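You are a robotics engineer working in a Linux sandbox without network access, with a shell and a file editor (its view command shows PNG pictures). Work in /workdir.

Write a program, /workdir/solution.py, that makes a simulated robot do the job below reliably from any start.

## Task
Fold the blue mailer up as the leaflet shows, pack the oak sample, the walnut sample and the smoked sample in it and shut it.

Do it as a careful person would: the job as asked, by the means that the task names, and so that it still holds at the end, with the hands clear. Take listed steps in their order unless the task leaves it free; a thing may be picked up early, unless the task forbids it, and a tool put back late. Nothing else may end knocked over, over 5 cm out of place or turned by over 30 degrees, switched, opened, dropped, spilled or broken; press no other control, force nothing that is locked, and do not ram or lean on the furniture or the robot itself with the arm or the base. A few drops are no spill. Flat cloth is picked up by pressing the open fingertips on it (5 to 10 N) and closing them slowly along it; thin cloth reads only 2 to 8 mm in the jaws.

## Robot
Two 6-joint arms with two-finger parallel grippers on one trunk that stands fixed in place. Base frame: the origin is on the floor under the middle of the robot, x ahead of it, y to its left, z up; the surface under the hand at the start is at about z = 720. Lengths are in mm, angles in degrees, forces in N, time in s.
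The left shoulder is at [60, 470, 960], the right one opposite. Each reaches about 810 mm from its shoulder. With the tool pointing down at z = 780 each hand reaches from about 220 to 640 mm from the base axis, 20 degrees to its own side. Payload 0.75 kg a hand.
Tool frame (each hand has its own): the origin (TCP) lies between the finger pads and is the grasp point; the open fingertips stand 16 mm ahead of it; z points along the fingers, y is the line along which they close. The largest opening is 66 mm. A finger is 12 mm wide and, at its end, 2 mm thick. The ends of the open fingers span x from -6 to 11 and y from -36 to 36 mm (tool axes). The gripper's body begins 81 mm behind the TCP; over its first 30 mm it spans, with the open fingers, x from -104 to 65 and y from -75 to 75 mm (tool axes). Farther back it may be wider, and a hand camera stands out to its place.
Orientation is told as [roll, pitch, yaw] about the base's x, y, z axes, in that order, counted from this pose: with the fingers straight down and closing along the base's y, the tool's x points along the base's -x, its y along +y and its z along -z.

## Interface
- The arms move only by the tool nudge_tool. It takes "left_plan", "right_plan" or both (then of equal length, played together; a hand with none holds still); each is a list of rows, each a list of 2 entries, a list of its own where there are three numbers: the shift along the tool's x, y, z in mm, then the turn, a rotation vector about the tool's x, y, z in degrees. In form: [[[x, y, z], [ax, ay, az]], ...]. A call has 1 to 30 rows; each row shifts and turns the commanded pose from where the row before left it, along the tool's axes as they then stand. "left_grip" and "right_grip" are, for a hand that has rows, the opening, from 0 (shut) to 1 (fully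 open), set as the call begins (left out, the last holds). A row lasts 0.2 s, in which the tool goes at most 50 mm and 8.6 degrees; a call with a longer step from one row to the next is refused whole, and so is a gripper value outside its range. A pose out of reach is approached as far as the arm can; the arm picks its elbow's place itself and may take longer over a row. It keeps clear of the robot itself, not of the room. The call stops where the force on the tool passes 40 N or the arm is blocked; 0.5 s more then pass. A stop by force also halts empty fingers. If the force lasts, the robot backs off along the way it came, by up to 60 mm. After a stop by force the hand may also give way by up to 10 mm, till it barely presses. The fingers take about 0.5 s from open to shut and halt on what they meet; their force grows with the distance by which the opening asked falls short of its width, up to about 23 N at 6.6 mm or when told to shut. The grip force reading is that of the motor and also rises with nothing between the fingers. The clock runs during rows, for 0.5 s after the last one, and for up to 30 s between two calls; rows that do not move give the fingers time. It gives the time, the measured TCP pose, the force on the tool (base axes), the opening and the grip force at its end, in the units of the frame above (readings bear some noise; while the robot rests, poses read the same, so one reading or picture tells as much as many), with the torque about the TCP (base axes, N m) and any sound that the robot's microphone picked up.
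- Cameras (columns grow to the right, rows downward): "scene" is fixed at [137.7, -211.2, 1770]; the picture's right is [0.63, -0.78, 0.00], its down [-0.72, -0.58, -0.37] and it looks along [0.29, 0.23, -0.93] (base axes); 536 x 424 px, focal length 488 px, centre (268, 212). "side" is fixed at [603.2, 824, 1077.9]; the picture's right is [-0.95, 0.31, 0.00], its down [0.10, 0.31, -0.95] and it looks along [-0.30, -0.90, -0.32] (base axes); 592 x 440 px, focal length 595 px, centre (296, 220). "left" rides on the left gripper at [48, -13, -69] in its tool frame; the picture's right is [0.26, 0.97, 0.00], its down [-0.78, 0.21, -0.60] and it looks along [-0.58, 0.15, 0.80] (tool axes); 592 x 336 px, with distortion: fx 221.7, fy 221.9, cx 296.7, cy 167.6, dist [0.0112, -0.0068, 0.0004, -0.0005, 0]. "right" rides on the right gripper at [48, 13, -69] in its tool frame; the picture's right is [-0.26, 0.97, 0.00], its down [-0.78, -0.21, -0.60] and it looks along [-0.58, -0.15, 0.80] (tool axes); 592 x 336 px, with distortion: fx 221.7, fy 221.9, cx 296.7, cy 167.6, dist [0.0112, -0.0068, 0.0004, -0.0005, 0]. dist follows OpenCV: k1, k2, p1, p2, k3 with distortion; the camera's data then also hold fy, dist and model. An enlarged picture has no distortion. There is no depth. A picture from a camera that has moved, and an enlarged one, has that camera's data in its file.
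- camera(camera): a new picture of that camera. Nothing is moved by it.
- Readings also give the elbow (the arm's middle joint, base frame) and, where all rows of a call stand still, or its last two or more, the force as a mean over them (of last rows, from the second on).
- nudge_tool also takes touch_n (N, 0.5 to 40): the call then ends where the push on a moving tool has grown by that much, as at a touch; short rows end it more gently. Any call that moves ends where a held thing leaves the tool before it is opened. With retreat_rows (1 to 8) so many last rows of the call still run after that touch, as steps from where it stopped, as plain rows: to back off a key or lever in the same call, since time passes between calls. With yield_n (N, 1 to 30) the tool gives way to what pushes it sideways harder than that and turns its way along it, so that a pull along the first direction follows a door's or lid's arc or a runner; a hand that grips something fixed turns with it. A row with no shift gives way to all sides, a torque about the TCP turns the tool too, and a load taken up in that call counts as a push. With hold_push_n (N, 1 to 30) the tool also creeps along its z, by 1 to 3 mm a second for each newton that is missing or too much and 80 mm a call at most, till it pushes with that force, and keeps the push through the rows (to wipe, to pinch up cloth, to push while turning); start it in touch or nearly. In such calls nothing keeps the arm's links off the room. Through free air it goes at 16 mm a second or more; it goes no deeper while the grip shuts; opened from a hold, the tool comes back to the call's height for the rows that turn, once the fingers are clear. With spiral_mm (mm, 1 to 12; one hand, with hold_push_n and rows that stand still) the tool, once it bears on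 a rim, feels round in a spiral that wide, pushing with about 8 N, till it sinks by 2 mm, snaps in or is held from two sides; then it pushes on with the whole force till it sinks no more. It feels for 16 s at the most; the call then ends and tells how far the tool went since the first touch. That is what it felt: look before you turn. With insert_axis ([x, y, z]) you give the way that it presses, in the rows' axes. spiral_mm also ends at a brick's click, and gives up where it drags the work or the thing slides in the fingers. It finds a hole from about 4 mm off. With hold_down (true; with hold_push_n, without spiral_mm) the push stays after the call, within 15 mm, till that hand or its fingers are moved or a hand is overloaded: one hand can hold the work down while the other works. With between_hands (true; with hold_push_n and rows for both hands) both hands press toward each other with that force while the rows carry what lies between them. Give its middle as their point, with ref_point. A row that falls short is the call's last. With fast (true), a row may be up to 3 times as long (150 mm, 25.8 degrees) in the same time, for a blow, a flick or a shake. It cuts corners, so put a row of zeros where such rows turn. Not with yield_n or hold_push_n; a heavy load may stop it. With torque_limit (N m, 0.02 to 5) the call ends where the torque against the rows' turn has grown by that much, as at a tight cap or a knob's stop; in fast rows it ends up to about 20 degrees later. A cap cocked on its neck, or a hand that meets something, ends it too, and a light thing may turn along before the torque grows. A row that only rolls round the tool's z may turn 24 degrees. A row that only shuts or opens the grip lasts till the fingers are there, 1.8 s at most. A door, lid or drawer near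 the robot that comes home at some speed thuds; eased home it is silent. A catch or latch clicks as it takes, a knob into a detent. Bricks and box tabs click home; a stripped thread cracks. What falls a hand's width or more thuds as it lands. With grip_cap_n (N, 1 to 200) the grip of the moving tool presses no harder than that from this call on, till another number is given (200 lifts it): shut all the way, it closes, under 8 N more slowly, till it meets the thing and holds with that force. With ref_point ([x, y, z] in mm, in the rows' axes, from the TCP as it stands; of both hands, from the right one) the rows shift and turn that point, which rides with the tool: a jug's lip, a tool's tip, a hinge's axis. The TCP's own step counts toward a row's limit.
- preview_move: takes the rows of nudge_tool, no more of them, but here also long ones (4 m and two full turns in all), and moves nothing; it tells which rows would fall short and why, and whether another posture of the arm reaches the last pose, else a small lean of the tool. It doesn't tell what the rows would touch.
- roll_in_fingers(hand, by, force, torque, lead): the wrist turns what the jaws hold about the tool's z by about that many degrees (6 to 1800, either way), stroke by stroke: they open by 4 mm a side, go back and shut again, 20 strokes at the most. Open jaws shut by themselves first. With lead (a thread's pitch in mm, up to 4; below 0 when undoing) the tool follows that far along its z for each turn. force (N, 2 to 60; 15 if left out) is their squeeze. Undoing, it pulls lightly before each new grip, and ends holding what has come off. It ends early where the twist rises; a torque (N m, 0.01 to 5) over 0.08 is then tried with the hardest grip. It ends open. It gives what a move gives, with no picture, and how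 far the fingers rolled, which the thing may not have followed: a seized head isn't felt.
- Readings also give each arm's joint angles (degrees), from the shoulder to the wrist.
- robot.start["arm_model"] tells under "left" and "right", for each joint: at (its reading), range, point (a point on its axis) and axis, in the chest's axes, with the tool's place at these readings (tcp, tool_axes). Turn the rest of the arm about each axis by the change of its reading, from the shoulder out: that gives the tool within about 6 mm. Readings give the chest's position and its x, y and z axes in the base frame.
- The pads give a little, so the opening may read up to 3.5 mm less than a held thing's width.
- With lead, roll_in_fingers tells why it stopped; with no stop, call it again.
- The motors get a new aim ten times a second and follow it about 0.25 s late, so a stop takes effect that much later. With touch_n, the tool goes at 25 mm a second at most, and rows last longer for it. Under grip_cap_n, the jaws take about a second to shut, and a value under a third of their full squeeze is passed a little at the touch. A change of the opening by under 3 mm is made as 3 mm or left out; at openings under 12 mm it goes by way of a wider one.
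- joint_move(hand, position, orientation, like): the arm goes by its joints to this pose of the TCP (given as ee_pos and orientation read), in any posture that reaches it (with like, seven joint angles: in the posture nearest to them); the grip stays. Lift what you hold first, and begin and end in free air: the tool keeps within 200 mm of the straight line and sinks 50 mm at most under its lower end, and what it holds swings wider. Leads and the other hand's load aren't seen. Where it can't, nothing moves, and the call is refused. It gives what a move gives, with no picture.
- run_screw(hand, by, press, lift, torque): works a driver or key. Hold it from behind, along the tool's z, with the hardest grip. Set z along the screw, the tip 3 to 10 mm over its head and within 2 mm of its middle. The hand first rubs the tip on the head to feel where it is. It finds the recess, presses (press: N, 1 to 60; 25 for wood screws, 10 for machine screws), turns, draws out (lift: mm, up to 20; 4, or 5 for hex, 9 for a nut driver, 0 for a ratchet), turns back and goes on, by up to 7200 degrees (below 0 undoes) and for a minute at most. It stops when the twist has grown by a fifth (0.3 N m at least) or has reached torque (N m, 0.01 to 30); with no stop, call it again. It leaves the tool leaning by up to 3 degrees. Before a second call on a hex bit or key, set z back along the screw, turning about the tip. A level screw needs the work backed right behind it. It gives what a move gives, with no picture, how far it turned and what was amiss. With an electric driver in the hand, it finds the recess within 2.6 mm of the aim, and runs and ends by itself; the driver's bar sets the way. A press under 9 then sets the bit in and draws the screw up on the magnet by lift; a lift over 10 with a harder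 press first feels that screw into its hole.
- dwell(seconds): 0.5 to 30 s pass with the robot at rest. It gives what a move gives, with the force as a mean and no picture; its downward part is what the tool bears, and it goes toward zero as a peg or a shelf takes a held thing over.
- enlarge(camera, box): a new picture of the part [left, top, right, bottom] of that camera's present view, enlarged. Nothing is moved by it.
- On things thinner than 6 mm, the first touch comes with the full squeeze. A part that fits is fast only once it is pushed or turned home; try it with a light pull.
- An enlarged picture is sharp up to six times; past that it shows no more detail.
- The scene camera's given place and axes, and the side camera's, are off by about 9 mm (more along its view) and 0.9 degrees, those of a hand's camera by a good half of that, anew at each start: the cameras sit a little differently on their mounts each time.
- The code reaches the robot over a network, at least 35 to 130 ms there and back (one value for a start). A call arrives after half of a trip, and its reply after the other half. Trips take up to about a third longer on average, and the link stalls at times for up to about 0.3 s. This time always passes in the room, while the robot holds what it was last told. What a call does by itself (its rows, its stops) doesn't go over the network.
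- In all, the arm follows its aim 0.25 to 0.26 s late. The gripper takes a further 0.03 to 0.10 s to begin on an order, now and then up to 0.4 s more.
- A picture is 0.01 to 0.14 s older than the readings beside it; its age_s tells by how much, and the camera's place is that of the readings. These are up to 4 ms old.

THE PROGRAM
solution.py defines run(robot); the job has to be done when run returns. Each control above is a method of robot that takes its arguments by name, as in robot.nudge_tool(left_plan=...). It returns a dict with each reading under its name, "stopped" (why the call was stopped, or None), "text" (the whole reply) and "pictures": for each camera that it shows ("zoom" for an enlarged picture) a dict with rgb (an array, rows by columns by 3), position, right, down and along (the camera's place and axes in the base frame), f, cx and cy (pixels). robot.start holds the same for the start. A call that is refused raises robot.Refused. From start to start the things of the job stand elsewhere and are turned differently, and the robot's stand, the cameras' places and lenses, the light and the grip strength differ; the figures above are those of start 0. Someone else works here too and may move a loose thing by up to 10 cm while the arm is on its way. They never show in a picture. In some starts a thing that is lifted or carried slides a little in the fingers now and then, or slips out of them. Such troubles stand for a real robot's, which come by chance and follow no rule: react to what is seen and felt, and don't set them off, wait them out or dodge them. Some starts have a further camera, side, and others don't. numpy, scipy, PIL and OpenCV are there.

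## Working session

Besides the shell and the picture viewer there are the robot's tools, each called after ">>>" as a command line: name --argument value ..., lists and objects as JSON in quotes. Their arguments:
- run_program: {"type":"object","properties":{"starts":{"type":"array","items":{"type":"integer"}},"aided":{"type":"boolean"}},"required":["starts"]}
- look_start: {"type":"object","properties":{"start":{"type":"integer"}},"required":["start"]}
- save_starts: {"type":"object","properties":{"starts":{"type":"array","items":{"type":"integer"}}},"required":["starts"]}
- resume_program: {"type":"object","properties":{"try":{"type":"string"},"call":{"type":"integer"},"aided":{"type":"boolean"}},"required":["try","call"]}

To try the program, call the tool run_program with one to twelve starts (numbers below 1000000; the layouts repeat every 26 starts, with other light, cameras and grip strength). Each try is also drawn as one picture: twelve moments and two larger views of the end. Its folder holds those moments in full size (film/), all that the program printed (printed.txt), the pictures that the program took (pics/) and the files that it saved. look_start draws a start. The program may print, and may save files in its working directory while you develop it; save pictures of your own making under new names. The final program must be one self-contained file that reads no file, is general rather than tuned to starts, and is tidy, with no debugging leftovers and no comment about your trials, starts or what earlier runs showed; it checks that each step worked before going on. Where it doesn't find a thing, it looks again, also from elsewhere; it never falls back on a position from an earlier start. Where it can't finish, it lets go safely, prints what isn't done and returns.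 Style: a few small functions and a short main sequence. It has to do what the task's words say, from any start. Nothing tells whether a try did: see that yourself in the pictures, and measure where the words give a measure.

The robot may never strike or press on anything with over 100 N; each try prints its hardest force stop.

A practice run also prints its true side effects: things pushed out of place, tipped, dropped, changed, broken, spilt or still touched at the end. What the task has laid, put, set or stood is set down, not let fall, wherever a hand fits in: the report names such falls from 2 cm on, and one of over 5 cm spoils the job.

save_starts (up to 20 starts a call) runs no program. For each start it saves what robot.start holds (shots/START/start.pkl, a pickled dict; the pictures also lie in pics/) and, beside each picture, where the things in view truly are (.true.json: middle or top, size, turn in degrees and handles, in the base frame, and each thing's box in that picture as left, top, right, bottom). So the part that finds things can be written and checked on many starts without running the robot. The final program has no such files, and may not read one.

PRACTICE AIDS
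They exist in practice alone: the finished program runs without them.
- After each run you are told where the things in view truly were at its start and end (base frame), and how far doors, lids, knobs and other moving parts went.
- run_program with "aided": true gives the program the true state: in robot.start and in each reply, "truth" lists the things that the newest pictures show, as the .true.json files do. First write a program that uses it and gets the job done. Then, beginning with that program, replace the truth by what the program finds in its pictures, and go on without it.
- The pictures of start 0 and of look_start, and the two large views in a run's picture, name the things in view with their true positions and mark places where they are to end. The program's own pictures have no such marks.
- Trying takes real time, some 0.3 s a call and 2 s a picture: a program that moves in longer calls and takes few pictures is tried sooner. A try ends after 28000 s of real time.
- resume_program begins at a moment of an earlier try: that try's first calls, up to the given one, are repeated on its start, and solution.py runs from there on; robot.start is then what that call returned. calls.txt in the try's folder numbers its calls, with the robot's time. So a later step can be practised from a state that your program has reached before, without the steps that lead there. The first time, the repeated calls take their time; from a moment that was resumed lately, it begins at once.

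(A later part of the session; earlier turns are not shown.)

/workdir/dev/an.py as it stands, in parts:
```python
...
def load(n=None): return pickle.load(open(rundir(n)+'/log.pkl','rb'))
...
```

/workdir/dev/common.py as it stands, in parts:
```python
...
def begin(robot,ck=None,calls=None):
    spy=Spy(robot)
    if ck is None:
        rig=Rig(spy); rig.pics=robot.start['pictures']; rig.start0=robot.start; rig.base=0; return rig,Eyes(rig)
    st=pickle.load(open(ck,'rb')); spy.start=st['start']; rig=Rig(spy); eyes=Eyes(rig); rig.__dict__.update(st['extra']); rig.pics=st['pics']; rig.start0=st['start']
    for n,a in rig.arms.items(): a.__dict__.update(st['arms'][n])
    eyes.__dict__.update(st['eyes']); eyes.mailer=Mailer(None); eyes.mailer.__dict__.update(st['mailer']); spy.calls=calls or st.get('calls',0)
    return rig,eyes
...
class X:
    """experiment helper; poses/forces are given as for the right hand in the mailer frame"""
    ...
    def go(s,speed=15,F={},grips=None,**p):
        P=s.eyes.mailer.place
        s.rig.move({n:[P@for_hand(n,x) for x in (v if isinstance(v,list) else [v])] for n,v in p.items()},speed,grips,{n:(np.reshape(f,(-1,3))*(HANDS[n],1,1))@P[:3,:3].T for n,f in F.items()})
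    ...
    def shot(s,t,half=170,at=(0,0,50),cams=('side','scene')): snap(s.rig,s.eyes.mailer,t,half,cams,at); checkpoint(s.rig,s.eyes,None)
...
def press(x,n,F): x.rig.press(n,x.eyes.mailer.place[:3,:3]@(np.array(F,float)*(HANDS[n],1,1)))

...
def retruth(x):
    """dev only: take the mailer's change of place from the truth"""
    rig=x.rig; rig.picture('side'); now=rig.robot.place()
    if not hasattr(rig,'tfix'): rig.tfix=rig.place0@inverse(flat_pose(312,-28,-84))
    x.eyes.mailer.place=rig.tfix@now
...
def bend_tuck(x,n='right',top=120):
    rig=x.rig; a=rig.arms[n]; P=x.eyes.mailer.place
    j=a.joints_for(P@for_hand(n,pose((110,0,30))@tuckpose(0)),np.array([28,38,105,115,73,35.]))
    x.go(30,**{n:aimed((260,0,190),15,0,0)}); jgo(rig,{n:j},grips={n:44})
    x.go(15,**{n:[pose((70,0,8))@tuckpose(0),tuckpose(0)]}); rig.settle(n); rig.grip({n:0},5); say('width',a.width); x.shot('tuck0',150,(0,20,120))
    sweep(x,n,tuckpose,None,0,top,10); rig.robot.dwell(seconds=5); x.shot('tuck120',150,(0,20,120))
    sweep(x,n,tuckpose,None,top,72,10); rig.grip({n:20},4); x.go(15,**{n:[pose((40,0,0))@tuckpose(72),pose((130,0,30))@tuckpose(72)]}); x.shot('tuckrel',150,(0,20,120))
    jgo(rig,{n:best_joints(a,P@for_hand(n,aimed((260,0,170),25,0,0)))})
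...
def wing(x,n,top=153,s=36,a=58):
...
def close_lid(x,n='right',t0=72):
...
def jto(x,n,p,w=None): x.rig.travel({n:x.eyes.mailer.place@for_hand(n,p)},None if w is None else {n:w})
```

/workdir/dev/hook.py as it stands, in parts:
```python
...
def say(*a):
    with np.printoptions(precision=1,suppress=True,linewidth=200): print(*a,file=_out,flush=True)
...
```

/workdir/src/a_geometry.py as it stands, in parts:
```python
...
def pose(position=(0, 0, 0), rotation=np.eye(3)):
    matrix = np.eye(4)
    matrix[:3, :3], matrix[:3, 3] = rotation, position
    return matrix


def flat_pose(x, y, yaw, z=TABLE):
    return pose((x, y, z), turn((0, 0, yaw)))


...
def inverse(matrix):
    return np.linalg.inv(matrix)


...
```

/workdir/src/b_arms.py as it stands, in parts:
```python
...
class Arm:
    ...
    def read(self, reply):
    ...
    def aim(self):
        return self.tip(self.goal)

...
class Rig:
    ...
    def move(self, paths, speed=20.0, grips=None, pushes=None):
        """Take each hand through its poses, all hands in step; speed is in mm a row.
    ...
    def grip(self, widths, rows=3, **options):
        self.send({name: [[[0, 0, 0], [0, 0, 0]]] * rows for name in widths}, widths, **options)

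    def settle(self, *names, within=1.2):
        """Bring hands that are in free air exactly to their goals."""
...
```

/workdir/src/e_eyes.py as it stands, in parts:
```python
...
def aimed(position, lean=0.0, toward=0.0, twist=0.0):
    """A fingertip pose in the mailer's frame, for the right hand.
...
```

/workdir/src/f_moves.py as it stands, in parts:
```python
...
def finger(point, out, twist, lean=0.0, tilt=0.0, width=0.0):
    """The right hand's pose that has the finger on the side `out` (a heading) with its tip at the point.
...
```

```bash
cd /workdir; cat dev/hook.py dev/dry.py dev/build.sh dev/show.py; cat dev/e14.py dev/e16.py
```

```text
# ---- dev hooks
import pickle, os
from PIL import Image as _Image
_out=open('log.txt','w'); _n=[0]; _LOG=[]
def say(*a):
    with np.printoptions(precision=1,suppress=True,linewidth=200): print(*a,file=_out,flush=True)
class Spy:
    def __init__(s,r): s._r=r; s.start=r.start; s.Refused=r.Refused; s.truth={}; s.calls=0; s.note(r.start)
    def note(s,r):
        s.fresh=[t['name'] for t in r.get('truth') or []]
        for t in r.get('truth') or []: s.truth[t['name']]=t
    def __getattr__(s,k):
        def f(**kw):
            r=getattr(s._r,k)(**kw); s.calls+=1; s.note(r)
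            t=[l for l in r.get('text','').split('\n') if l and not l.startswith(('left_','right_','chest','clock','left joints','right joints'))]
            if t and k not in('camera','enlarge'): say('   #%d'%s.calls,*t)
            return r
        return f
    def angles(s):
        return ' '.join('%s=%.1f'%(''.join(w[0] for w in n.split()[2:]) if len(n.split())>3 else n.split()[2],s.truth[n]['now']) for n in sorted(s.fresh) if 'now' in s.truth[n] and abs(s.truth[n]['now'])>.25)
    def place(s):
        t=s.truth['blue mailer']; return flat_pose(t['centre'][0],t['centre'][1],t['yaw'])
def overlay(view,mailer=None,reach=4):
    im=view.rgb.astype(np.uint8).copy()
    cs,_=cv2.findContours(view.hidden,cv2.RETR_LIST,cv2.CHAIN_APPROX_NONE); cv2.drawContours(im,cs,-1,(255,0,255),1)
    if mailer is not None:
        e=Edges(view,mailer,reach); fr=mailer.frames(); P=view.pixels(np.vstack([carry(fr[n],f) for n,f in e.flat.items()]))
        for p,sh,fo in zip(P,e.shown,e.found):
            if sh: cv2.circle(im,tuple((p*16).astype(int)),14,(0,255,0) if fo else (255,0,0),-1,cv2.LINE_AA,4)
    return im
def keep(im,tag):
    _n[0]+=1; _Image.fromarray(im).save('v%03d_%s.jpg'%(_n[0],tag.replace(' ','_')),quality=92)
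def snap(rig,mailer,tag,half=150,cams=('side',),at=(0,0,50)):
    for cam in cams:
        if cam in HANDS: keep(rig.picture(cam)['rgb'],tag); continue
        p=rig.robot.start['pictures'][cam] if cam in rig.robot.start.get('pictures',{}) else rig.pics[cam]
        v=View(p,camera_pose(p)); P=carry(mailer.place,at); q=v.pixels(P); H,W=p['rgb'].shape[:2]
        h=min(half*p['f']/np.linalg.norm(P-p['position']),H/2); w=h*W/H; x=np.clip(q[0],w,W-w); y=np.clip(q[1],h,H-h)
        keep(rig.picture(cam,[x-w,y-h,x+w,y+h])['rgb'],tag)
    say('#%d'%rig.robot.calls,tag,rig.robot.angles(),'box',[rig.robot.truth['blue mailer'][k] for k in('centre','yaw','tilt')] if 'blue mailer' in rig.robot.fresh else '')

_take=Rig.take
def _logged(self,reply):
    try: _take(self,reply)
    finally:
        _LOG.append({n:dict(q=a.joints.copy(),cmd=a.command.copy(),goal=a.goal.copy(),F=a.force.copy(),M=np.array(reply[n+'_ft_torque']),push=a.push.copy(),drive=a.drive.copy()) for n,a in self.arms.items()})
        pickle.dump(_LOG,open('joints.pkl','wb'))
Rig.take=_logged
# dry run of solution.py (dev experiment build): ideal arms, no pictures. Reports reach, wrist angle and clearances per move.
import sys,os,pickle,numpy as np
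os.makedirs('/tmp/dry',exist_ok=True); os.chdir('/tmp/dry')
G={}; exec(open('/workdir/solution.py').read(),G); globals().update({k:v for k,v in G.items() if not k.startswith('__')})
from scipy.spatial import ConvexHull
PART=['f-','f+','rail','body','D405','cam']
def dense(h):
    s=np.linspace(0,1,5)[:,None,None,None]; return np.unique((h[:,None]*s+h*(1-s)).reshape(-1,3).round(1),axis=0)
_H={}
def prep(w):
    w=round(w)
    if w not in _H: _H[w]=[(dense(h),ConvexHull(h).equations) for h in hand_hulls(w)]
    return _H[w]
BE=(dense(BEAM),ConvexHull(BEAM).equations)
def d2(A,TA,B,TB):
    M=inverse(TA)@TB
    return min((carry(M,B[0])@A[1][:,:3].T+A[1][:,3]).max(1).min(),(carry(inverse(M),A[0])@B[1][:,:3].T+B[1][:,3]).max(1).min())
class Fake:
    class Refused(Exception): pass
    start={}; truth={}
    def __getattr__(s,k): return lambda **kw: {'text':'','stopped':None}
import traceback
_row=Arm.row_to
def row_to(s,j,p):
    s.__dict__.setdefault('trk',[]).append(j); return _row(s,j,p)
Arm.row_to=row_to
EY=[]
if 'begin' in G:
    _bg=G['begin']
    def bg(*a,**k):
        r=_bg(*a,**k); EY.append(r[1]); return r
    G['begin']=bg
_P={k:(lambda h:(dense(h),ConvexHull(h).equations))(np.array([(u,v,z) for u,v in PANELS[k][3] for z in(0,3)])) for k in PANELS}
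def send(rig,rows,grips,**o):
    m=EY[0].mailer if EY else None; FR={k:f for k,f in m.frames().items() if f[2,2]<0.99} if m else {}
    for n,w in grips.items(): rig.arms[n].width=w
    tr={n:a.__dict__.pop('trk',[]) or [a.goal] for n,a in rig.arms.items()}; N=max(map(len,tr.values())); w={}
    def note(k,v,t=''):
        if v<w.get(k,(1e9,))[0]: w[k]=(v,t)
    for i in sorted(set(list(range(0,N,2))+[N-1])):
        T={}
        for n,a in rig.arms.items():
            j=tr[n][min(i,len(tr[n])-1)]; T[n]=a.tip(j)
            if n in rows:
                note('q6',175-abs(j[5]),n); note('q5',abs(j[4]),n); note('elbow',j[2],n)
                for p,h in zip(PART,prep(a.width)):
                    if p[0]!='f': note('table',carry(T[n],h[0])[:,2].min()-TABLE,n+p)
                    for k,f in FR.items():
                        if p[0]!='f': note('card',d2(_P[k],f,h,T[n]),n+' '+p+'/'+k)
                        elif k in('front','back','lid'): note('finger',d2(_P[k],f,h,T[n]),n+' '+p+'/'+k)
                    note('beam',d2(BE,np.eye(4),h,T[n]),n+p)
        if np.linalg.norm(T['left'][:3,3]-T['right'][:3,3])<330:
            for p,h in zip(PART,prep(rig.arms['left'].width)):
                for q,g in zip(PART,prep(rig.arms['right'].width)): note('hands',d2(h,T['left'],g,T['right']),p+'/'+q)
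    lim=dict(q6=8,card=6,finger=3,q5=13,elbow=24,table=10,beam=15,hands=28); bad=['%s %.0f %s'%(k,*v) for k,v in w.items() if v[0]<lim[k]]
    if bad: print(where(),'; '.join(bad))
    for a in rig.arms.values(): a.joints=a.goal.copy()
_L=open('/workdir/solution.py').read().split('\n')
def where():
    f=[x for x in traceback.extract_stack() if x.filename=='<string>']; f=max(f,key=lambda x:x.lineno if 'fn(robot)' not in _L[x.lineno-1] else 0)
    return 'L%d[%s]'%(f.lineno,_L[f.lineno-1].strip()[:45])
Rig.send=send; Rig.take=lambda s,r:None; Rig.picture=lambda *a,**k:None
for k in('snap','retruth','ang','checkpoint','say','err'): G[k]=lambda *a,**k:None
if 'drag' in G:
    _dr=G['drag']
    def dr(x,n,to,**k): _dr(x,n,to,**k); x.eyes.mailer.place=pose((-10,-8,0))@to
    G['drag']=dr
_mv=Rig.move
def mv(s,*a,**k):
    try: _mv(s,*a,**k)
    except Trouble as e: print(where(),e); raise
Rig.move=mv
G['run'](Fake()); print('dry done')
#!/bin/bash
cd /workdir; cat src/*.py dev/hook.py "$@" > solution.py; python3 -m py_compile solution.py
# usage: show.py run cols width [indices or slices]
import sys; sys.path.insert(0,'/workdir/dev')
from an import *
d=rundir(sys.argv[1]); fs=sorted(glob.glob(d+'/v*.jpg'))
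sel=[]
for a in sys.argv[4:]:
    if ':' in a: sel+=fs[slice(*[int(x) if x else None for x in a.split(':')])]
    elif a.lstrip('-').isdigit(): sel.append(fs[int(a)])
    else: sel+=[f for f in fs if a in f.split('/')[-1]]
sel=sel or fs
if not sel: sys.exit("no pictures")
mont([np.array(Image.open(f)) for f in sel],int(sys.argv[2]),int(sys.argv[3]),labels=[str(fs.index(f))+' '+f.split('/')[-1][5:-4] for f in sel])
@safe
def run(robot):
    rig,eyes=begin(robot,'/workdir/runs/009_start25/ck_cal.pkl'); x=X(rig,eyes); rig.place0=eyes.mailer.place.copy()
    for a in rig.arms.values(): a.push=np.zeros(3)
    hold(x,'left',0,-20,12,w=60)
    f,P=catch(x,'right','back',(92,200.8),71,-19,10,20,(40,),push=4,lift=1.2,cams=())
    x.go(6,right=[f(swung('back',P,a)) for a in(30,20,15)],F={'right':[(0,-3,0),(0,-2,0),(0,0,0)]})
    x.go(6,right=[f(swung('back',P+(5,15,0),a)) for a in(15,1)]); ang(x,'rel')
    x.go(4,right=[f(swung('back',P+(-2,-7,0),1))])
    g=lambda a: finger(swung('back',P+(-2+min(a,60)/6,-7-min(a,60)/6,0),a),71,-19,10,20+a/10,66)
    sweep(x,'right',g,lambda a:(0,-2*cs(a)[1],1.2*cs(a)[0]),1,92); rig.robot.dwell(seconds=5); ang(x,'held')
    sweep(x,'right',g,None,92,35); x.go(20,right=[pose((70,0,10))@g(35),pose((100,-100,40))@g(35)]); ang(x,'rel')
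    drag(x,'left',flat_pose(400,10,-90)); unhold(x,'left',30); retruth(x)
    hold2(x,'left',aimed((0,20,5.5),38),18,44,30)
    f,P=catch(x,'right','front',(28,-112.8),-90,0,10,24,(33,),push=9,lift=3.5,cams=())
    x.go(4,right=[f(swung('front',P,a)) for a in(25,15)],F={'right':[(0,4,0),(0,0,0)]})
    x.go(4,right=[f(swung('front',P+(0,-10,0),a)) for a in(15,2)]); ang(x,'rel')
    unhold(x,'left',20); hold2(x,'left',aimed((45,30,5.5),35),12,0,20)
    P=np.array((45,-112.8,0.3)); g=lambda a: finger(swung('front',P+(0,4+min(a,60)/6,-1),a),-90,0,10,24+min(a,60)/6,50)
    x.go(8,right=finger(P+(0,-8,3),-90,0,10,24,50),grips={'right':50})
    sweep(x,'right',g,lambda a:(0,3*cs(a)[1],3*cs(a)[0]),0,145); rig.robot.dwell(seconds=6); ang(x,'held')
    sweep(x,'right',g,None,145,62); x.go(20,right=pose((30,0,70))@g(62)); ang(x,'rel')
    unhold(x,'left',90); hold2(x,'left',aimed((185,0,5),30),14,60)
    checkpoint(rig,eyes,'a')
    g=lambda a: finger(swung('back',(102,178,-1),a),90,0,10,25,50)
    x.go(30,right=[aimed((200,0,130),25),pose((70,0,0))@g(38)],grips={'right':50}); x.go(10,right=g(38)); x.shot('under',cams=('side',))
    sweep(x,'right',g,lambda a:(0,-1.5*cs(a)[1],1.5*cs(a)[0]),38,138,15); rig.robot.dwell(seconds=6); x.err('right'); x.shot('138',cams=('side',))
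    sweep(x,'right',g,None,138,68,15); x.go(20,right=pose((80,0,0))@g(68)); x.shot('rel')
    unhold(x,'left',100); retruth(x); hold2(x,'left',aimed((40,8,6),35,-15,-5),12,30)
    checkpoint(rig,eyes,'b')
    eyes.mailer.folds.update(front=80,back=80)
    ear(x,'right','front'); ear(x,'right','back'); x.shot('ears',120,(70,0,40))
    unhold(x,'left',100); x.go(30,left=aimed((200,0,100),45)); hold2(x,'right',aimed((40,8,6),35,-15,-5),12,30)
    checkpoint(rig,eyes,'c')
    ear(x,'left','front'); ear(x,'left','back'); x.shot('ears',120,(0,0,40))
    checkpoint(rig,eyes,'d')
@safe
def run(robot):
    rig,eyes=begin(robot,'/workdir/runs/026_start25/ck_a.pkl',140); x=X(rig,eyes)
    P=np.array((25,-112.8,0.3)); g=lambda a: finger(swung('front',P+(0,14,-1),a),-90,0,10,15,40)
    x.go(20,right=[pose((0,0,40))@g(60),g(60)],grips={'right':40})
    F=lambda a:(0,3*cs(a)[1],3*cs(a)[0]-np.interp(a,(130,152),(0,6)))
    sweep(x,'right',g,F,60,128); ang(x,'at')
    for a in(134,140,146,152): sweep(x,'right',g,F,a-6,a,0.6); x.err('right'); ang(x,'at')
    rig.robot.dwell(seconds=6); x.err('right'); ang(x,'held')
    sweep(x,'right',g,None,152,66); x.go(20,right=pose((30,0,70))@g(66)); ang(x,'rel'); retruth(x)
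    g=lambda a: finger(swung('back',(95,180,-1),a),90,0,10,25,50)
    x.go(30,right=[aimed((200,0,130),25),pose((70,0,0))@g(38)],grips={'right':50}); x.go(10,right=g(38))
    sweep(x,'right',g,lambda a:(0,-1.5*cs(a)[1],1.5*cs(a)[0]),38,130,15); rig.robot.dwell(seconds=3)
    sweep(x,'right',g,None,130,58,15); x.go(20,right=pose((70,0,0))@g(58)); ang(x,'rel')
    g=lambda a,u=95,r=128,lean=10: finger(swung('back',(u,51.5+r,-1),a),90,0,lean,np.interp(u,(70,95),(10,25)),0)
    x.go(15,right=[pose((70,0,0))@g(55),g(55)],grips={'right':0}); x.shot('under',cams=('side',))
    F=lambda a:(0,-1.5*cs(a)[1],1.5*cs(a)[0])
    sweep(x,'right',g,F,55,132,15); x.shot('132',cams=('side',))
    x.go(8,right=[g(132,70,110,20),g(132,62,48,25)],F={'right':[F(132),np.array(F(132))*2]}); x.shot('slid',cams=('side',))
    sweep(x,'right',lambda a:g(a,62,48,25),lambda a:(0,-3*cs(a)[1],3*cs(a)[0]-np.interp(a,(130,152),(0,6))),132,152,0.6); x.err('right'); ang(x,'at'); rig.robot.dwell(seconds=6); x.err('right'); x.shot('held',cams=('side',))
    x.go(8,right=[g(132,62,48,25),g(130,70,110,20),g(130)],F={'right':(0,0,0)})
    sweep(x,'right',g,None,130,70,10); x.go(20,right=pose((80,0,0))@g(70)); x.shot('rel'); retruth(x)
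    eyes.mailer.folds.update(front=86,back=84)
    ear(x,'right','front'); ear(x,'right','back')
    unhold(x,'left',60); hold2(x,'right',aimed((170,0,5),30),14,60)
    ear(x,'left','front'); ear(x,'left','back'); x.shot('ears',120,(0,0,40))
```

```bash
cd /workdir; cat >> dev/common.py <<'EOF'
def sidepose(z=42,v=-28,tilt=-25): return finger((85,v,z),180,90,0,tilt,0)
def pinch3(x,n,force=8):
    p=sidepose()
    jto(x,n,pose((110,-25,60))@p,30); x.go(20,**{n:[pose((0,-14,32))@p]}); x.rig.settle(n); x.go(8,**{n:p}); x.rig.grip({n:0},5); say('pinch',x.rig.arms[n].width); press(x,n,(0,0,-force))
def unpinch3(x,n):
    p=sidepose(); press(x,n,(0,0,0)); x.rig.grip({n:28},3); x.go(20,**{n:[pose((0,-16,36))@p,pose((130,-25,60))@p]})
EOF
cat > dev/e23.py <<'EOF'
@safe
def run(robot):
    rig,eyes=begin(robot,'/workdir/runs/037_start25/ck_476.pkl'); x=X(rig,eyes); retruth(x)
    bend_tuck(x,top=140); retruth(x); eyes.mailer.folds.update(tuck=72,lid=10)
    pinch3(x,'left',force=0); a=rig.arms['left']; to=flat_pose(380,0,-90)
    rig.move({'left':to@inverse(eyes.mailer.place)@a.aim()},5); eyes.mailer.place=to; press(x,'left',(0,0,-8)); retruth(x)
    wing(x,'right'); eyes.mailer.folds['right wing']=90
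    unpinch3(x,'left'); retruth(x); pinch3(x,'right'); retruth(x); wing(x,'left'); eyes.mailer.folds['left wing']=90
    x.go(30,left=aimed((260,-20,130),30,0,0)); unpinch3(x,'right'); retruth(x); x.shot('wings',130,(0,0,80))
    eyes.mailer.folds.update(dict.fromkeys(['back','tuck','left wing','right wing','lid'],0))
    close_lid(x)
EOF
dev/build.sh dev/common.py dev/e23.py; python3 dev/dry.py | grep -v "\] finger -2 [a-z]* f./front$"; python3 - <<'EOF'
import pickle
st=pickle.load(open('/workdir/runs/037_start25/ck_476.pkl','rb')); print(st['mailer'])
EOF
```

```text
L994[bend_tuck(x,top=140); retruth(x); eyes.mailer] finger 2 right f-/lid
L994[bend_tuck(x,top=140); retruth(x); eyes.mailer] finger 2 right f-/lid
L995[pinch3(x,'left',force=0); a=rig.arms['left'];] card -4 left cam/tuck
L995[pinch3(x,'left',force=0); a=rig.arms['left'];] finger 0 left f+/front; card -6 left cam/tuck
L995[pinch3(x,'left',force=0); a=rig.arms['left'];] finger 1 left f+/front; card -6 left cam/tuck
L995[pinch3(x,'left',force=0); a=rig.arms['left'];] finger 1 left f+/front; card -6 left cam/tuck
L996[rig.move({'left':to@inverse(eyes.mailer.place] finger -6 left f+/front; beam 8 leftD405; card -2 left cam/tuck
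L996[rig.move({'left':to@inverse(eyes.mailer.place] finger 1 left f+/front; beam 8 leftD405; card -6 left cam/tuck
L998[unpinch3(x,'left'); retruth(x); pinch3(x,'rig] finger 1 left f+/front; beam 8 leftD405; card -6 left cam/tuck
L998[unpinch3(x,'left'); retruth(x); pinch3(x,'rig] finger 0 left f+/front; beam 8 leftD405; card -6 left cam/tuck
L998[unpinch3(x,'left'); retruth(x); pinch3(x,'rig] beam 3 leftD405; card -6 left cam/tuck
L998[unpinch3(x,'left'); retruth(x); pinch3(x,'rig] beam 1 rightD405
L998[unpinch3(x,'left'); retruth(x); pinch3(x,'rig] beam 4 rightD405; card -4 right cam/tuck
L998[unpinch3(x,'left'); retruth(x); pinch3(x,'rig] finger 0 right f-/front; beam 2 rightD405; card -6 right cam/tuck
L998[unpinch3(x,'left'); retruth(x); pinch3(x,'rig] finger 1 right f-/front; beam 8 rightD405; card -6 right cam/tuck
L998[unpinch3(x,'left'); retruth(x); pinch3(x,'rig] finger 1 right f-/front; beam 8 rightD405; card -6 right cam/tuck
L998[unpinch3(x,'left'); retruth(x); pinch3(x,'rig] beam 8 leftD405
L999[x.go(30,left=aimed((260,-20,130),30,0,0)); un] finger 1 right f-/front; beam 8 rightD405; card -6 right cam/tuck
L999[x.go(30,left=aimed((260,-20,130),30,0,0)); un] finger 0 right f-/front; beam 8 rightD405; card -6 right cam/tuck
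L999[x.go(30,left=aimed((260,-20,130),30,0,0)); un] beam 3 rightD405; card -6 right cam/tuck
L1001[close_lid(x)] beam 11 rightD405
dry done
{'place': array([[ 7.04903480e-02,  9.97512461e-01,  0.00000000e+00,
         4.15217511e+02],
       [-9.97512461e-01,  7.04903480e-02,  0.00000000e+00,
        -1.26318680e+01],
       [ 0.00000000e+00,  0.00000000e+00,  1.00000000e+00,
         7.20000000e+02],
       [ 0.00000000e+00,  0.00000000e+00,  0.00000000e+00,
         1.00000000e+00]]), 'folds': {'front': 90, 'back': 90, 'lid': 0.0, 'tuck': 0.0, 'left front ear': 0.0, 'left back ear': 0.0, 'left wing': 0.0, 'left outer': 0.0, 'left top': 0.0, 'left inner': 0.0, 'right front ear': 0.0, 'right back ear': 0.0, 'right wing': 0.0, 'right outer': 0.0, 'right top': 0.0, 'right inner': 0.0}}
```

```bash
cd /workdir; python3 - <<'EOF'
s=open('dev/common.py').read()
i=s.index('def sidepose')
s=s[:i]+'''def frontpose(): return aimed((48,-51.5,46),30,0,0)
def pinch3(x,n,force=8):
    p=frontpose()
    jto(x,n,pose((130,-10,50))@p,26); x.go(20,**{n:[pose((30,0,40))@p,pose((13,0,26))@p]}); x.rig.settle(n); x.go(8,**{n:p}); x.rig.grip({n:0},5); say('pinch',x.rig.arms[n].width); press(x,n,(0,0,-force))
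def unpinch3(x,n):
    p=frontpose(); press(x,n,(0,0,0)); x.rig.grip({n:22},3); x.go(20,**{n:[pose((13,0,26))@p,pose((30,0,40))@p,pose((150,-10,50))@p]})
'''
open('dev/common.py','w').write(s)
EOF
dev/build.sh dev/common.py dev/e23.py; python3 dev/dry.py | grep -v "\] finger -2 [a-z]* f./front$"
```

```text
L994[bend_tuck(x,top=140); retruth(x); eyes.mailer] finger 2 right f-/lid
L994[bend_tuck(x,top=140); retruth(x); eyes.mailer] finger 2 right f-/lid
L995[pinch3(x,'left',force=0); a=rig.arms['left'];] card 5 left D405/tuck
L995[pinch3(x,'left',force=0); a=rig.arms['left'];] finger -2 left f+/front; card 5 left D405/tuck
L995[pinch3(x,'left',force=0); a=rig.arms['left'];] finger -2 left f+/front; card 5 left D405/tuck
L996[rig.move({'left':to@inverse(eyes.mailer.place] finger -5 left f+/front
L996[rig.move({'left':to@inverse(eyes.mailer.place] finger -2 left f+/front; card 5 left D405/tuck
L998[unpinch3(x,'left'); retruth(x); pinch3(x,'rig] finger -2 left f+/front; card 5 left D405/tuck
L998[unpinch3(x,'left'); retruth(x); pinch3(x,'rig] card 5 left D405/tuck
L998[unpinch3(x,'left'); retruth(x); pinch3(x,'rig] card -1 right rail/right wing
L998[unpinch3(x,'left'); retruth(x); pinch3(x,'rig] finger -2 right f-/front; card -1 right rail/right wing
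L998[unpinch3(x,'left'); retruth(x); pinch3(x,'rig] finger -2 right f-/front; card -1 right rail/right wing
L999[x.go(30,left=aimed((260,-20,130),30,0,0)); un] finger -2 right f-/front; card -1 right rail/right wing
L999[x.go(30,left=aimed((260,-20,130),30,0,0)); un] card -1 right rail/right wing
dry done
```

```bash
cd /workdir; sed -i 's/def frontpose(): return aimed((48,-51.5,46),30,0,0)/def frontpose(): return aimed((46,-51.5,49),37,0,0)/' dev/common.py
dev/build.sh dev/common.py dev/e23.py; python3 dev/dry.py | grep -v "\] finger -2 [a-z]* f./front$"
```

```text
L994[bend_tuck(x,top=140); retruth(x); eyes.mailer] finger 2 right f-/lid
L994[bend_tuck(x,top=140); retruth(x); eyes.mailer] finger 2 right f-/lid
L995[pinch3(x,'left',force=0); a=rig.arms['left'];] card 5 left D405/tuck
L995[pinch3(x,'left',force=0); a=rig.arms['left'];] finger -2 left f+/front; card 5 left D405/tuck
L995[pinch3(x,'left',force=0); a=rig.arms['left'];] finger -2 left f+/front; card 5 left D405/tuck
L996[rig.move({'left':to@inverse(eyes.mailer.place] finger -5 left f+/front
L996[rig.move({'left':to@inverse(eyes.mailer.place] finger -2 left f+/front; card 5 left D405/tuck
L998[unpinch3(x,'left'); retruth(x); pinch3(x,'rig] finger -2 left f+/front; card 5 left D405/tuck
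L998[unpinch3(x,'left'); retruth(x); pinch3(x,'rig] card 5 left D405/tuck
L998[unpinch3(x,'left'); retruth(x); pinch3(x,'rig] card 4 right rail/right wing
L998[unpinch3(x,'left'); retruth(x); pinch3(x,'rig] finger -2 right f-/front; card 4 right rail/right wing
L998[unpinch3(x,'left'); retruth(x); pinch3(x,'rig] finger -2 right f-/front; card 4 right rail/right wing
L999[x.go(30,left=aimed((260,-20,130),30,0,0)); un] finger -2 right f-/front; card 4 right rail/right wing
L999[x.go(30,left=aimed((260,-20,130),30,0,0)); un] card 4 right rail/right wing
dry done
```

>>> resume_program --try "037_start25" --call 476 --aided true

```text
start 25: the program ran to its end; ended at 942 s after 117 calls; force stops 0; side effects: none; picture: runs/038_start25/film.png
truly, at the start (base frame, mm): blue mailer middle [312.0, -28.0, 721.0], turned -84.0 degrees; oak sample middle [549.0, 376.0, 728.0], turned 162.0 degrees; blue mailer inside top [316.0, -27.0, 723.0], turned -84.0 degrees; walnut sample middle [514.0, 273.0, 728.0], turned 127.0 degrees; smoked sample middle [447.0, -216.0, 728.0], turned -90.0 degrees; blue mailer right outer wall middle [324.0, -146.0, 721.0], turned to -0.0 degrees (shut 90.0, open 0.0); blue mailer back wall middle [393.0, -19.0, 721.0], turned to -0.0 degrees (shut 90.0, open 0.0); blue mailer right back ear middle [403.0, -126.0, 721.0], turned to 0.0 degrees (shut 90.0, open 0.0); blue mailer right wall top middle [327.0, -180.0, 721.0], turned to -0.0 degrees (shut 90.0, open 0.0); blue mailer front wall middle [230.0, -36.0, 721.0], turned to 0.0 degrees (shut 90.0, open 0.0); blue mailer right front ear middle [242.0, -143.0, 721.0], turned to -0.0 degrees (shut 90.0, open 0.0); blue mailer right inner wall middle [330.0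, -212.0, 721.0], turned to -0.0 degrees (shut 90.0, open 0.0); blue mailer lid middle [473.0, -11.0, 721.0], turned to -0.0 degrees (shut 90.0, open 0.0); blue mailer right lid wing middle [483.0, -110.0, 721.0], turned to 0.0 degrees (shut 90.0, open 0.0); blue mailer left inner wall middle [293.0, 157.0, 721.0], turned to -0.0 degrees (shut 90.0, open 0.0); blue mailer left back ear middle [381.0, 87.0, 721.0], turned to 0.0 degrees (shut 90.0, open 0.0)
truly, at the end (base frame, mm): blue mailer middle [315.0, -24.0, 721.0], turned -89.0 degrees; blue mailer inside top [319.0, -24.0, 723.0], turned -89.0 degrees; walnut sample middle [312.0, -24.0, 747.0], turned 180.0 degrees; smoked sample middle [308.0, -23.0, 763.0], turned -178.0 degrees; blue mailer right lid wing middle [348.0, -110.0, 833.0], turned to 63.7 degrees (shut 90.0, open 0.0); blue mailer right wall top middle [315.0, -109.0, 783.0], turned to 81.9 degrees (shut 90.0, open 0.0); blue mailer right outer wall middle [315.0, -112.0, 752.0], turned to 89.6 degrees (shut 90.0, open 0.0); blue mailer right inner wall middle [315.0, -105.0, 754.0], turned to 97.4 degrees (shut 90.0, open 0.0); blue mailer left lid wing middle [345.0, 58.0, 833.0], turned to 79.7 degrees (shut 90.0, open 0.0); blue mailer left wall top middle [314.0, 61.0, 782.0], turned to 94.1 degrees (shut 90.0, open 0.0); blue mailer tuck flap middle [344.0, -23.0, 892.0], turned to 70.1 degrees (shut 90.0, open 0.0); blue mailer left back ear middle [343.0, 62.0, 751.0], turned to 89.4 degrees (shut 90.0, open 0.0); blue mailer lid middle [368.0, -23.0, 832.0], turned to -1.2 degrees (shut 90.0, open 0.0); blue mailer left outer wall middle [314.0, 65.0, 752.0], turned to 89.6 degrees (shut 90.0, open 0.0); blue mailer left inner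 wall middle [314.0, 58.0, 752.0], turned to 85.2 degrees (shut 90.0, open 0.0); brass wing nut middle [348.0, 468.0, 730.0], turned -20.0 degrees
truly, parts that move: blue mailer right outer wall turns from 90 (shut) to 0 (open) degrees: -0 at the start, -0 to 89.6 on the way, 89.6 at the end; blue mailer back wall turns from 90 (shut) to 0 (open) degrees: -0 at the start, -0 to 91.3 on the way, 89.8 at the end; blue mailer right back ear turns from 90 (shut) to 0 (open) degrees: 0 at the start, 0 to 0 on the way, 0 at the end; blue mailer right wall top turns from 90 (shut) to 0 (open) degrees: -0 at the start, -0 to 82.1 on the way, 81.9 at the end; blue mailer front wall turns from 90 (shut) to 0 (open) degrees: 0 at the start, 0 to 90.3 on the way, 89.9 at the end; blue mailer right front ear turns from 90 (shut) to 0 (open) degrees: -0 at the start, -0 to 89.5 on the way, 89.5 at the end; blue mailer right inner wall turns from 90 (shut) to 0 (open) degrees: -0 at the start, -0 to 97.4 on the way, 97.4 at the end; blue mailer lid turns from 90 (shut) to 0 (open) degrees: -0 at the start, -7.9 to 13.1 on the way, -1.2 at the end
```

```bash
cd /workdir; R=$(ls runs|tail -1); cat runs/$R/log.txt; python3 dev/show.py ${R:0:3} 4 400
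```

```text
width 1.8
#485 tuck0 bw=89.4 llw=1.2 low=89.6 lwt=94.8 rfe=89.5 riw=97.2 rlw=15.8 row=89.6 rwt=82.1 box [[408.0, -16.0, 722.0], -86.0, 0]
#490 tuck120 bw=91.3 fw=90.2 llw=1.2 lwt=94.8 lid=12.0 rfe=89.5 riw=97.2 rlw=-15.8 row=89.6 rwt=82.1 tf=125.2 box [[434.0, -12.0, 722.0], -86.0, 0]
#495 tuckrel liw=84.5 llw=1.1 low=89.6 lwt=94.8 lid=1.6 rfe=89.5 riw=97.2 rlw=-2.7 row=89.6 rwt=82.1 tf=64.8 box [[426.0, -13.0, 721.0], -86.0, 0]
pinch 2.5
#513 held bw=89.3 fw=89.0 liw=84.6 low=89.6 lwt=94.7 lid=-2.5 riw=97.2 rlw=137.4 row=89.6 rwt=82.0 tf=64.8 box [[379.0, -1.0, 721.0], -90.0, 0]
#516 rel bw=89.3 fw=89.0 liw=84.7 llw=1.1 low=89.6 lwt=94.7 lid=-1.4 riw=97.2 rlw=79.8 row=89.6 rwt=82.0 [[379.0, -1.0, 722.0], -90.0, 0]
pinch 2.5
#534 held bw=89.5 fw=89.8 liw=84.8 llw=137.6 low=89.6 lwt=94.5 lid=-2.1 rlw=83.5 row=89.6 rwt=82.0 tf=64.8 box [[380.0, -1.0, 721.0], -90.0, 0]
#537 rel bw=89.5 fw=89.8 liw=84.8 llw=80.0 low=89.6 lwt=94.5 lid=-1.8 rlw=83.5 row=89.6 rwt=82.0 tf=64.8 [[380.0, -1.0, 721.0], -90.0, 0]
#544 wings fw=90.0 liw=84.8 llw=79.9 low=89.6 lwt=94.5 rfe=89.5 riw=97.3 rlw=79.8 row=89.6 rwt=82.0 tf=64.8 box [[380.0, 0.0, 721.0], -90.0, 0]
#555 l25 bw=91.3 fw=90.0 llw=79.9 lwt=94.5 lid=8.2 rfe=89.5 riw=97.3 rlw=79.7 row=89.6 rwt=82.0 tf=99.4 box [[380.0, 0.0, 721.0], -90.0, 0]
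#558 l48 bw=91.3 fw=90.0 liw=84.8 llw=79.9 lwt=94.5 lid=3.6 riw=97.3 rlw=79.7 row=89.6 rwt=82.0 tf=90.9 box [[354.0, 0.0, 721.0], -92.0, 0]
    right at [ 11.6 -13.5 115.9] err [ 2.5 10.4  1.9] F [-0.8  2.8  2.8]
#561 w40 bw=90.6 fw=89.9 liw=85.0 llw=79.9 lwt=94.3 lid=-7.9 riw=97.3 rlw=79.7 row=89.6 rwt=81.9 tf=103.0 [[331.0, 0.0, 721.0], -93.0, 0]
    right at [  8.5 -17.3 115.6] err [-0.6  5.8  5. ] F [-6.7  6.9  1.8]
#564 w37 bw=90.5 fw=89.9 liw=85.0 llw=79.9 lwt=94.3 lid=-1.7 riw=97.3 rlw=79.7 row=89.6 rwt=81.9 tf=103.8 [[331.0, 1.0, 723.0], -92.0, 1]
    right at [  8.1 -16.9 113.9] err [-2.1  4.   5.3] F [-7.2  5.3  1.9]
#567 w33 bw=90.5 fw=89.9 liw=85.0 llw=79.9 lwt=94.3 lid=1.5 riw=97.3 rlw=79.6 row=89.6 rwt=81.9 tf=106.8 [[332.0, 1.0, 724.0], -92.0, 1]
    right at [  8.2 -16.1 113.3] err [-3.3  2.1  6.1] F [-8.   4.1  0.7]
#570 w28 bw=90.5 fw=89.9 liw=85.0 llw=79.9 lwt=94.3 lid=4.2 riw=97.3 rlw=79.6 row=89.6 rwt=81.9 tf=110.6 [[332.0, 1.0, 724.0], -92.0, 2]
#572 squeezed bw=90.5 fw=89.9 liw=85.0 llw=79.9 lwt=94.3 lid=4.2 riw=97.3 rlw=79.6 row=89.6 rwt=81.9 tf=110.5 box [[332.0, 1.0, 724.0], -92.0, 2]
#575 entered bw=90.5 fw=89.9 liw=85.0 llw=79.9 lwt=94.3 lid=8.5 riw=97.3 rlw=79.6 row=89.6 rwt=81.9 tf=117.5 box [[333.0, 5.0, 722.0], -92.0, 0]
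#578 w36 bw=90.6 fw=89.9 liw=85.0 llw=79.9 lwt=94.3 lid=11.7 riw=97.3 rlw=79.6 row=89.6 rwt=81.9 tf=113.7 [[333.0, 5.0, 721.0], -92.0, 0]
#580 w48 bw=91.3 fw=89.9 liw=85.2 llw=79.8 lwt=94.1 lid=10.2 riw=97.4 rlw=79.6 row=89.6 rwt=81.9 tf=75.6 [[320.0, 5.0, 721.0], -93.0, 0]
    right at [  4.6 -36.6  76.6] err [-4.5 10.5 13.5] F [ 7.4 -4.7 17.6]
#582 90 bw=90.2 fw=89.9 liw=85.2 llw=79.8 lwt=94.1 riw=97.4 rlw=79.6 row=89.6 rwt=81.9 tf=99.2 [[313.0, 5.0, 722.0], -90.0, 0]
#586 pressed bw=90.0 fw=89.9 liw=85.2 llw=79.8 low=89.6 lwt=94.1 rlw=79.6 row=89.6 rwt=81.9 tf=99.8 box [[313.0, 5.0, 722.0], -90.0, 0]
#591 off liw=85.2 llw=79.7 low=89.6 lwt=94.1 lid=-1.2 riw=97.4 rlw=63.7 row=89.6 rwt=81.9 tf=70.1 box [[315.0, -24.0, 721.0], -89.0, 0]
#593 later lbe=89.4 liw=85.2 llw=79.7 low=89.6 lwt=94.1 lid=-1.2 riw=97.4 rlw=63.7 row=89.6 rwt=81.9 tf=70.1 [[315.0, -24.0, 721.0], -89.0, 0]
```

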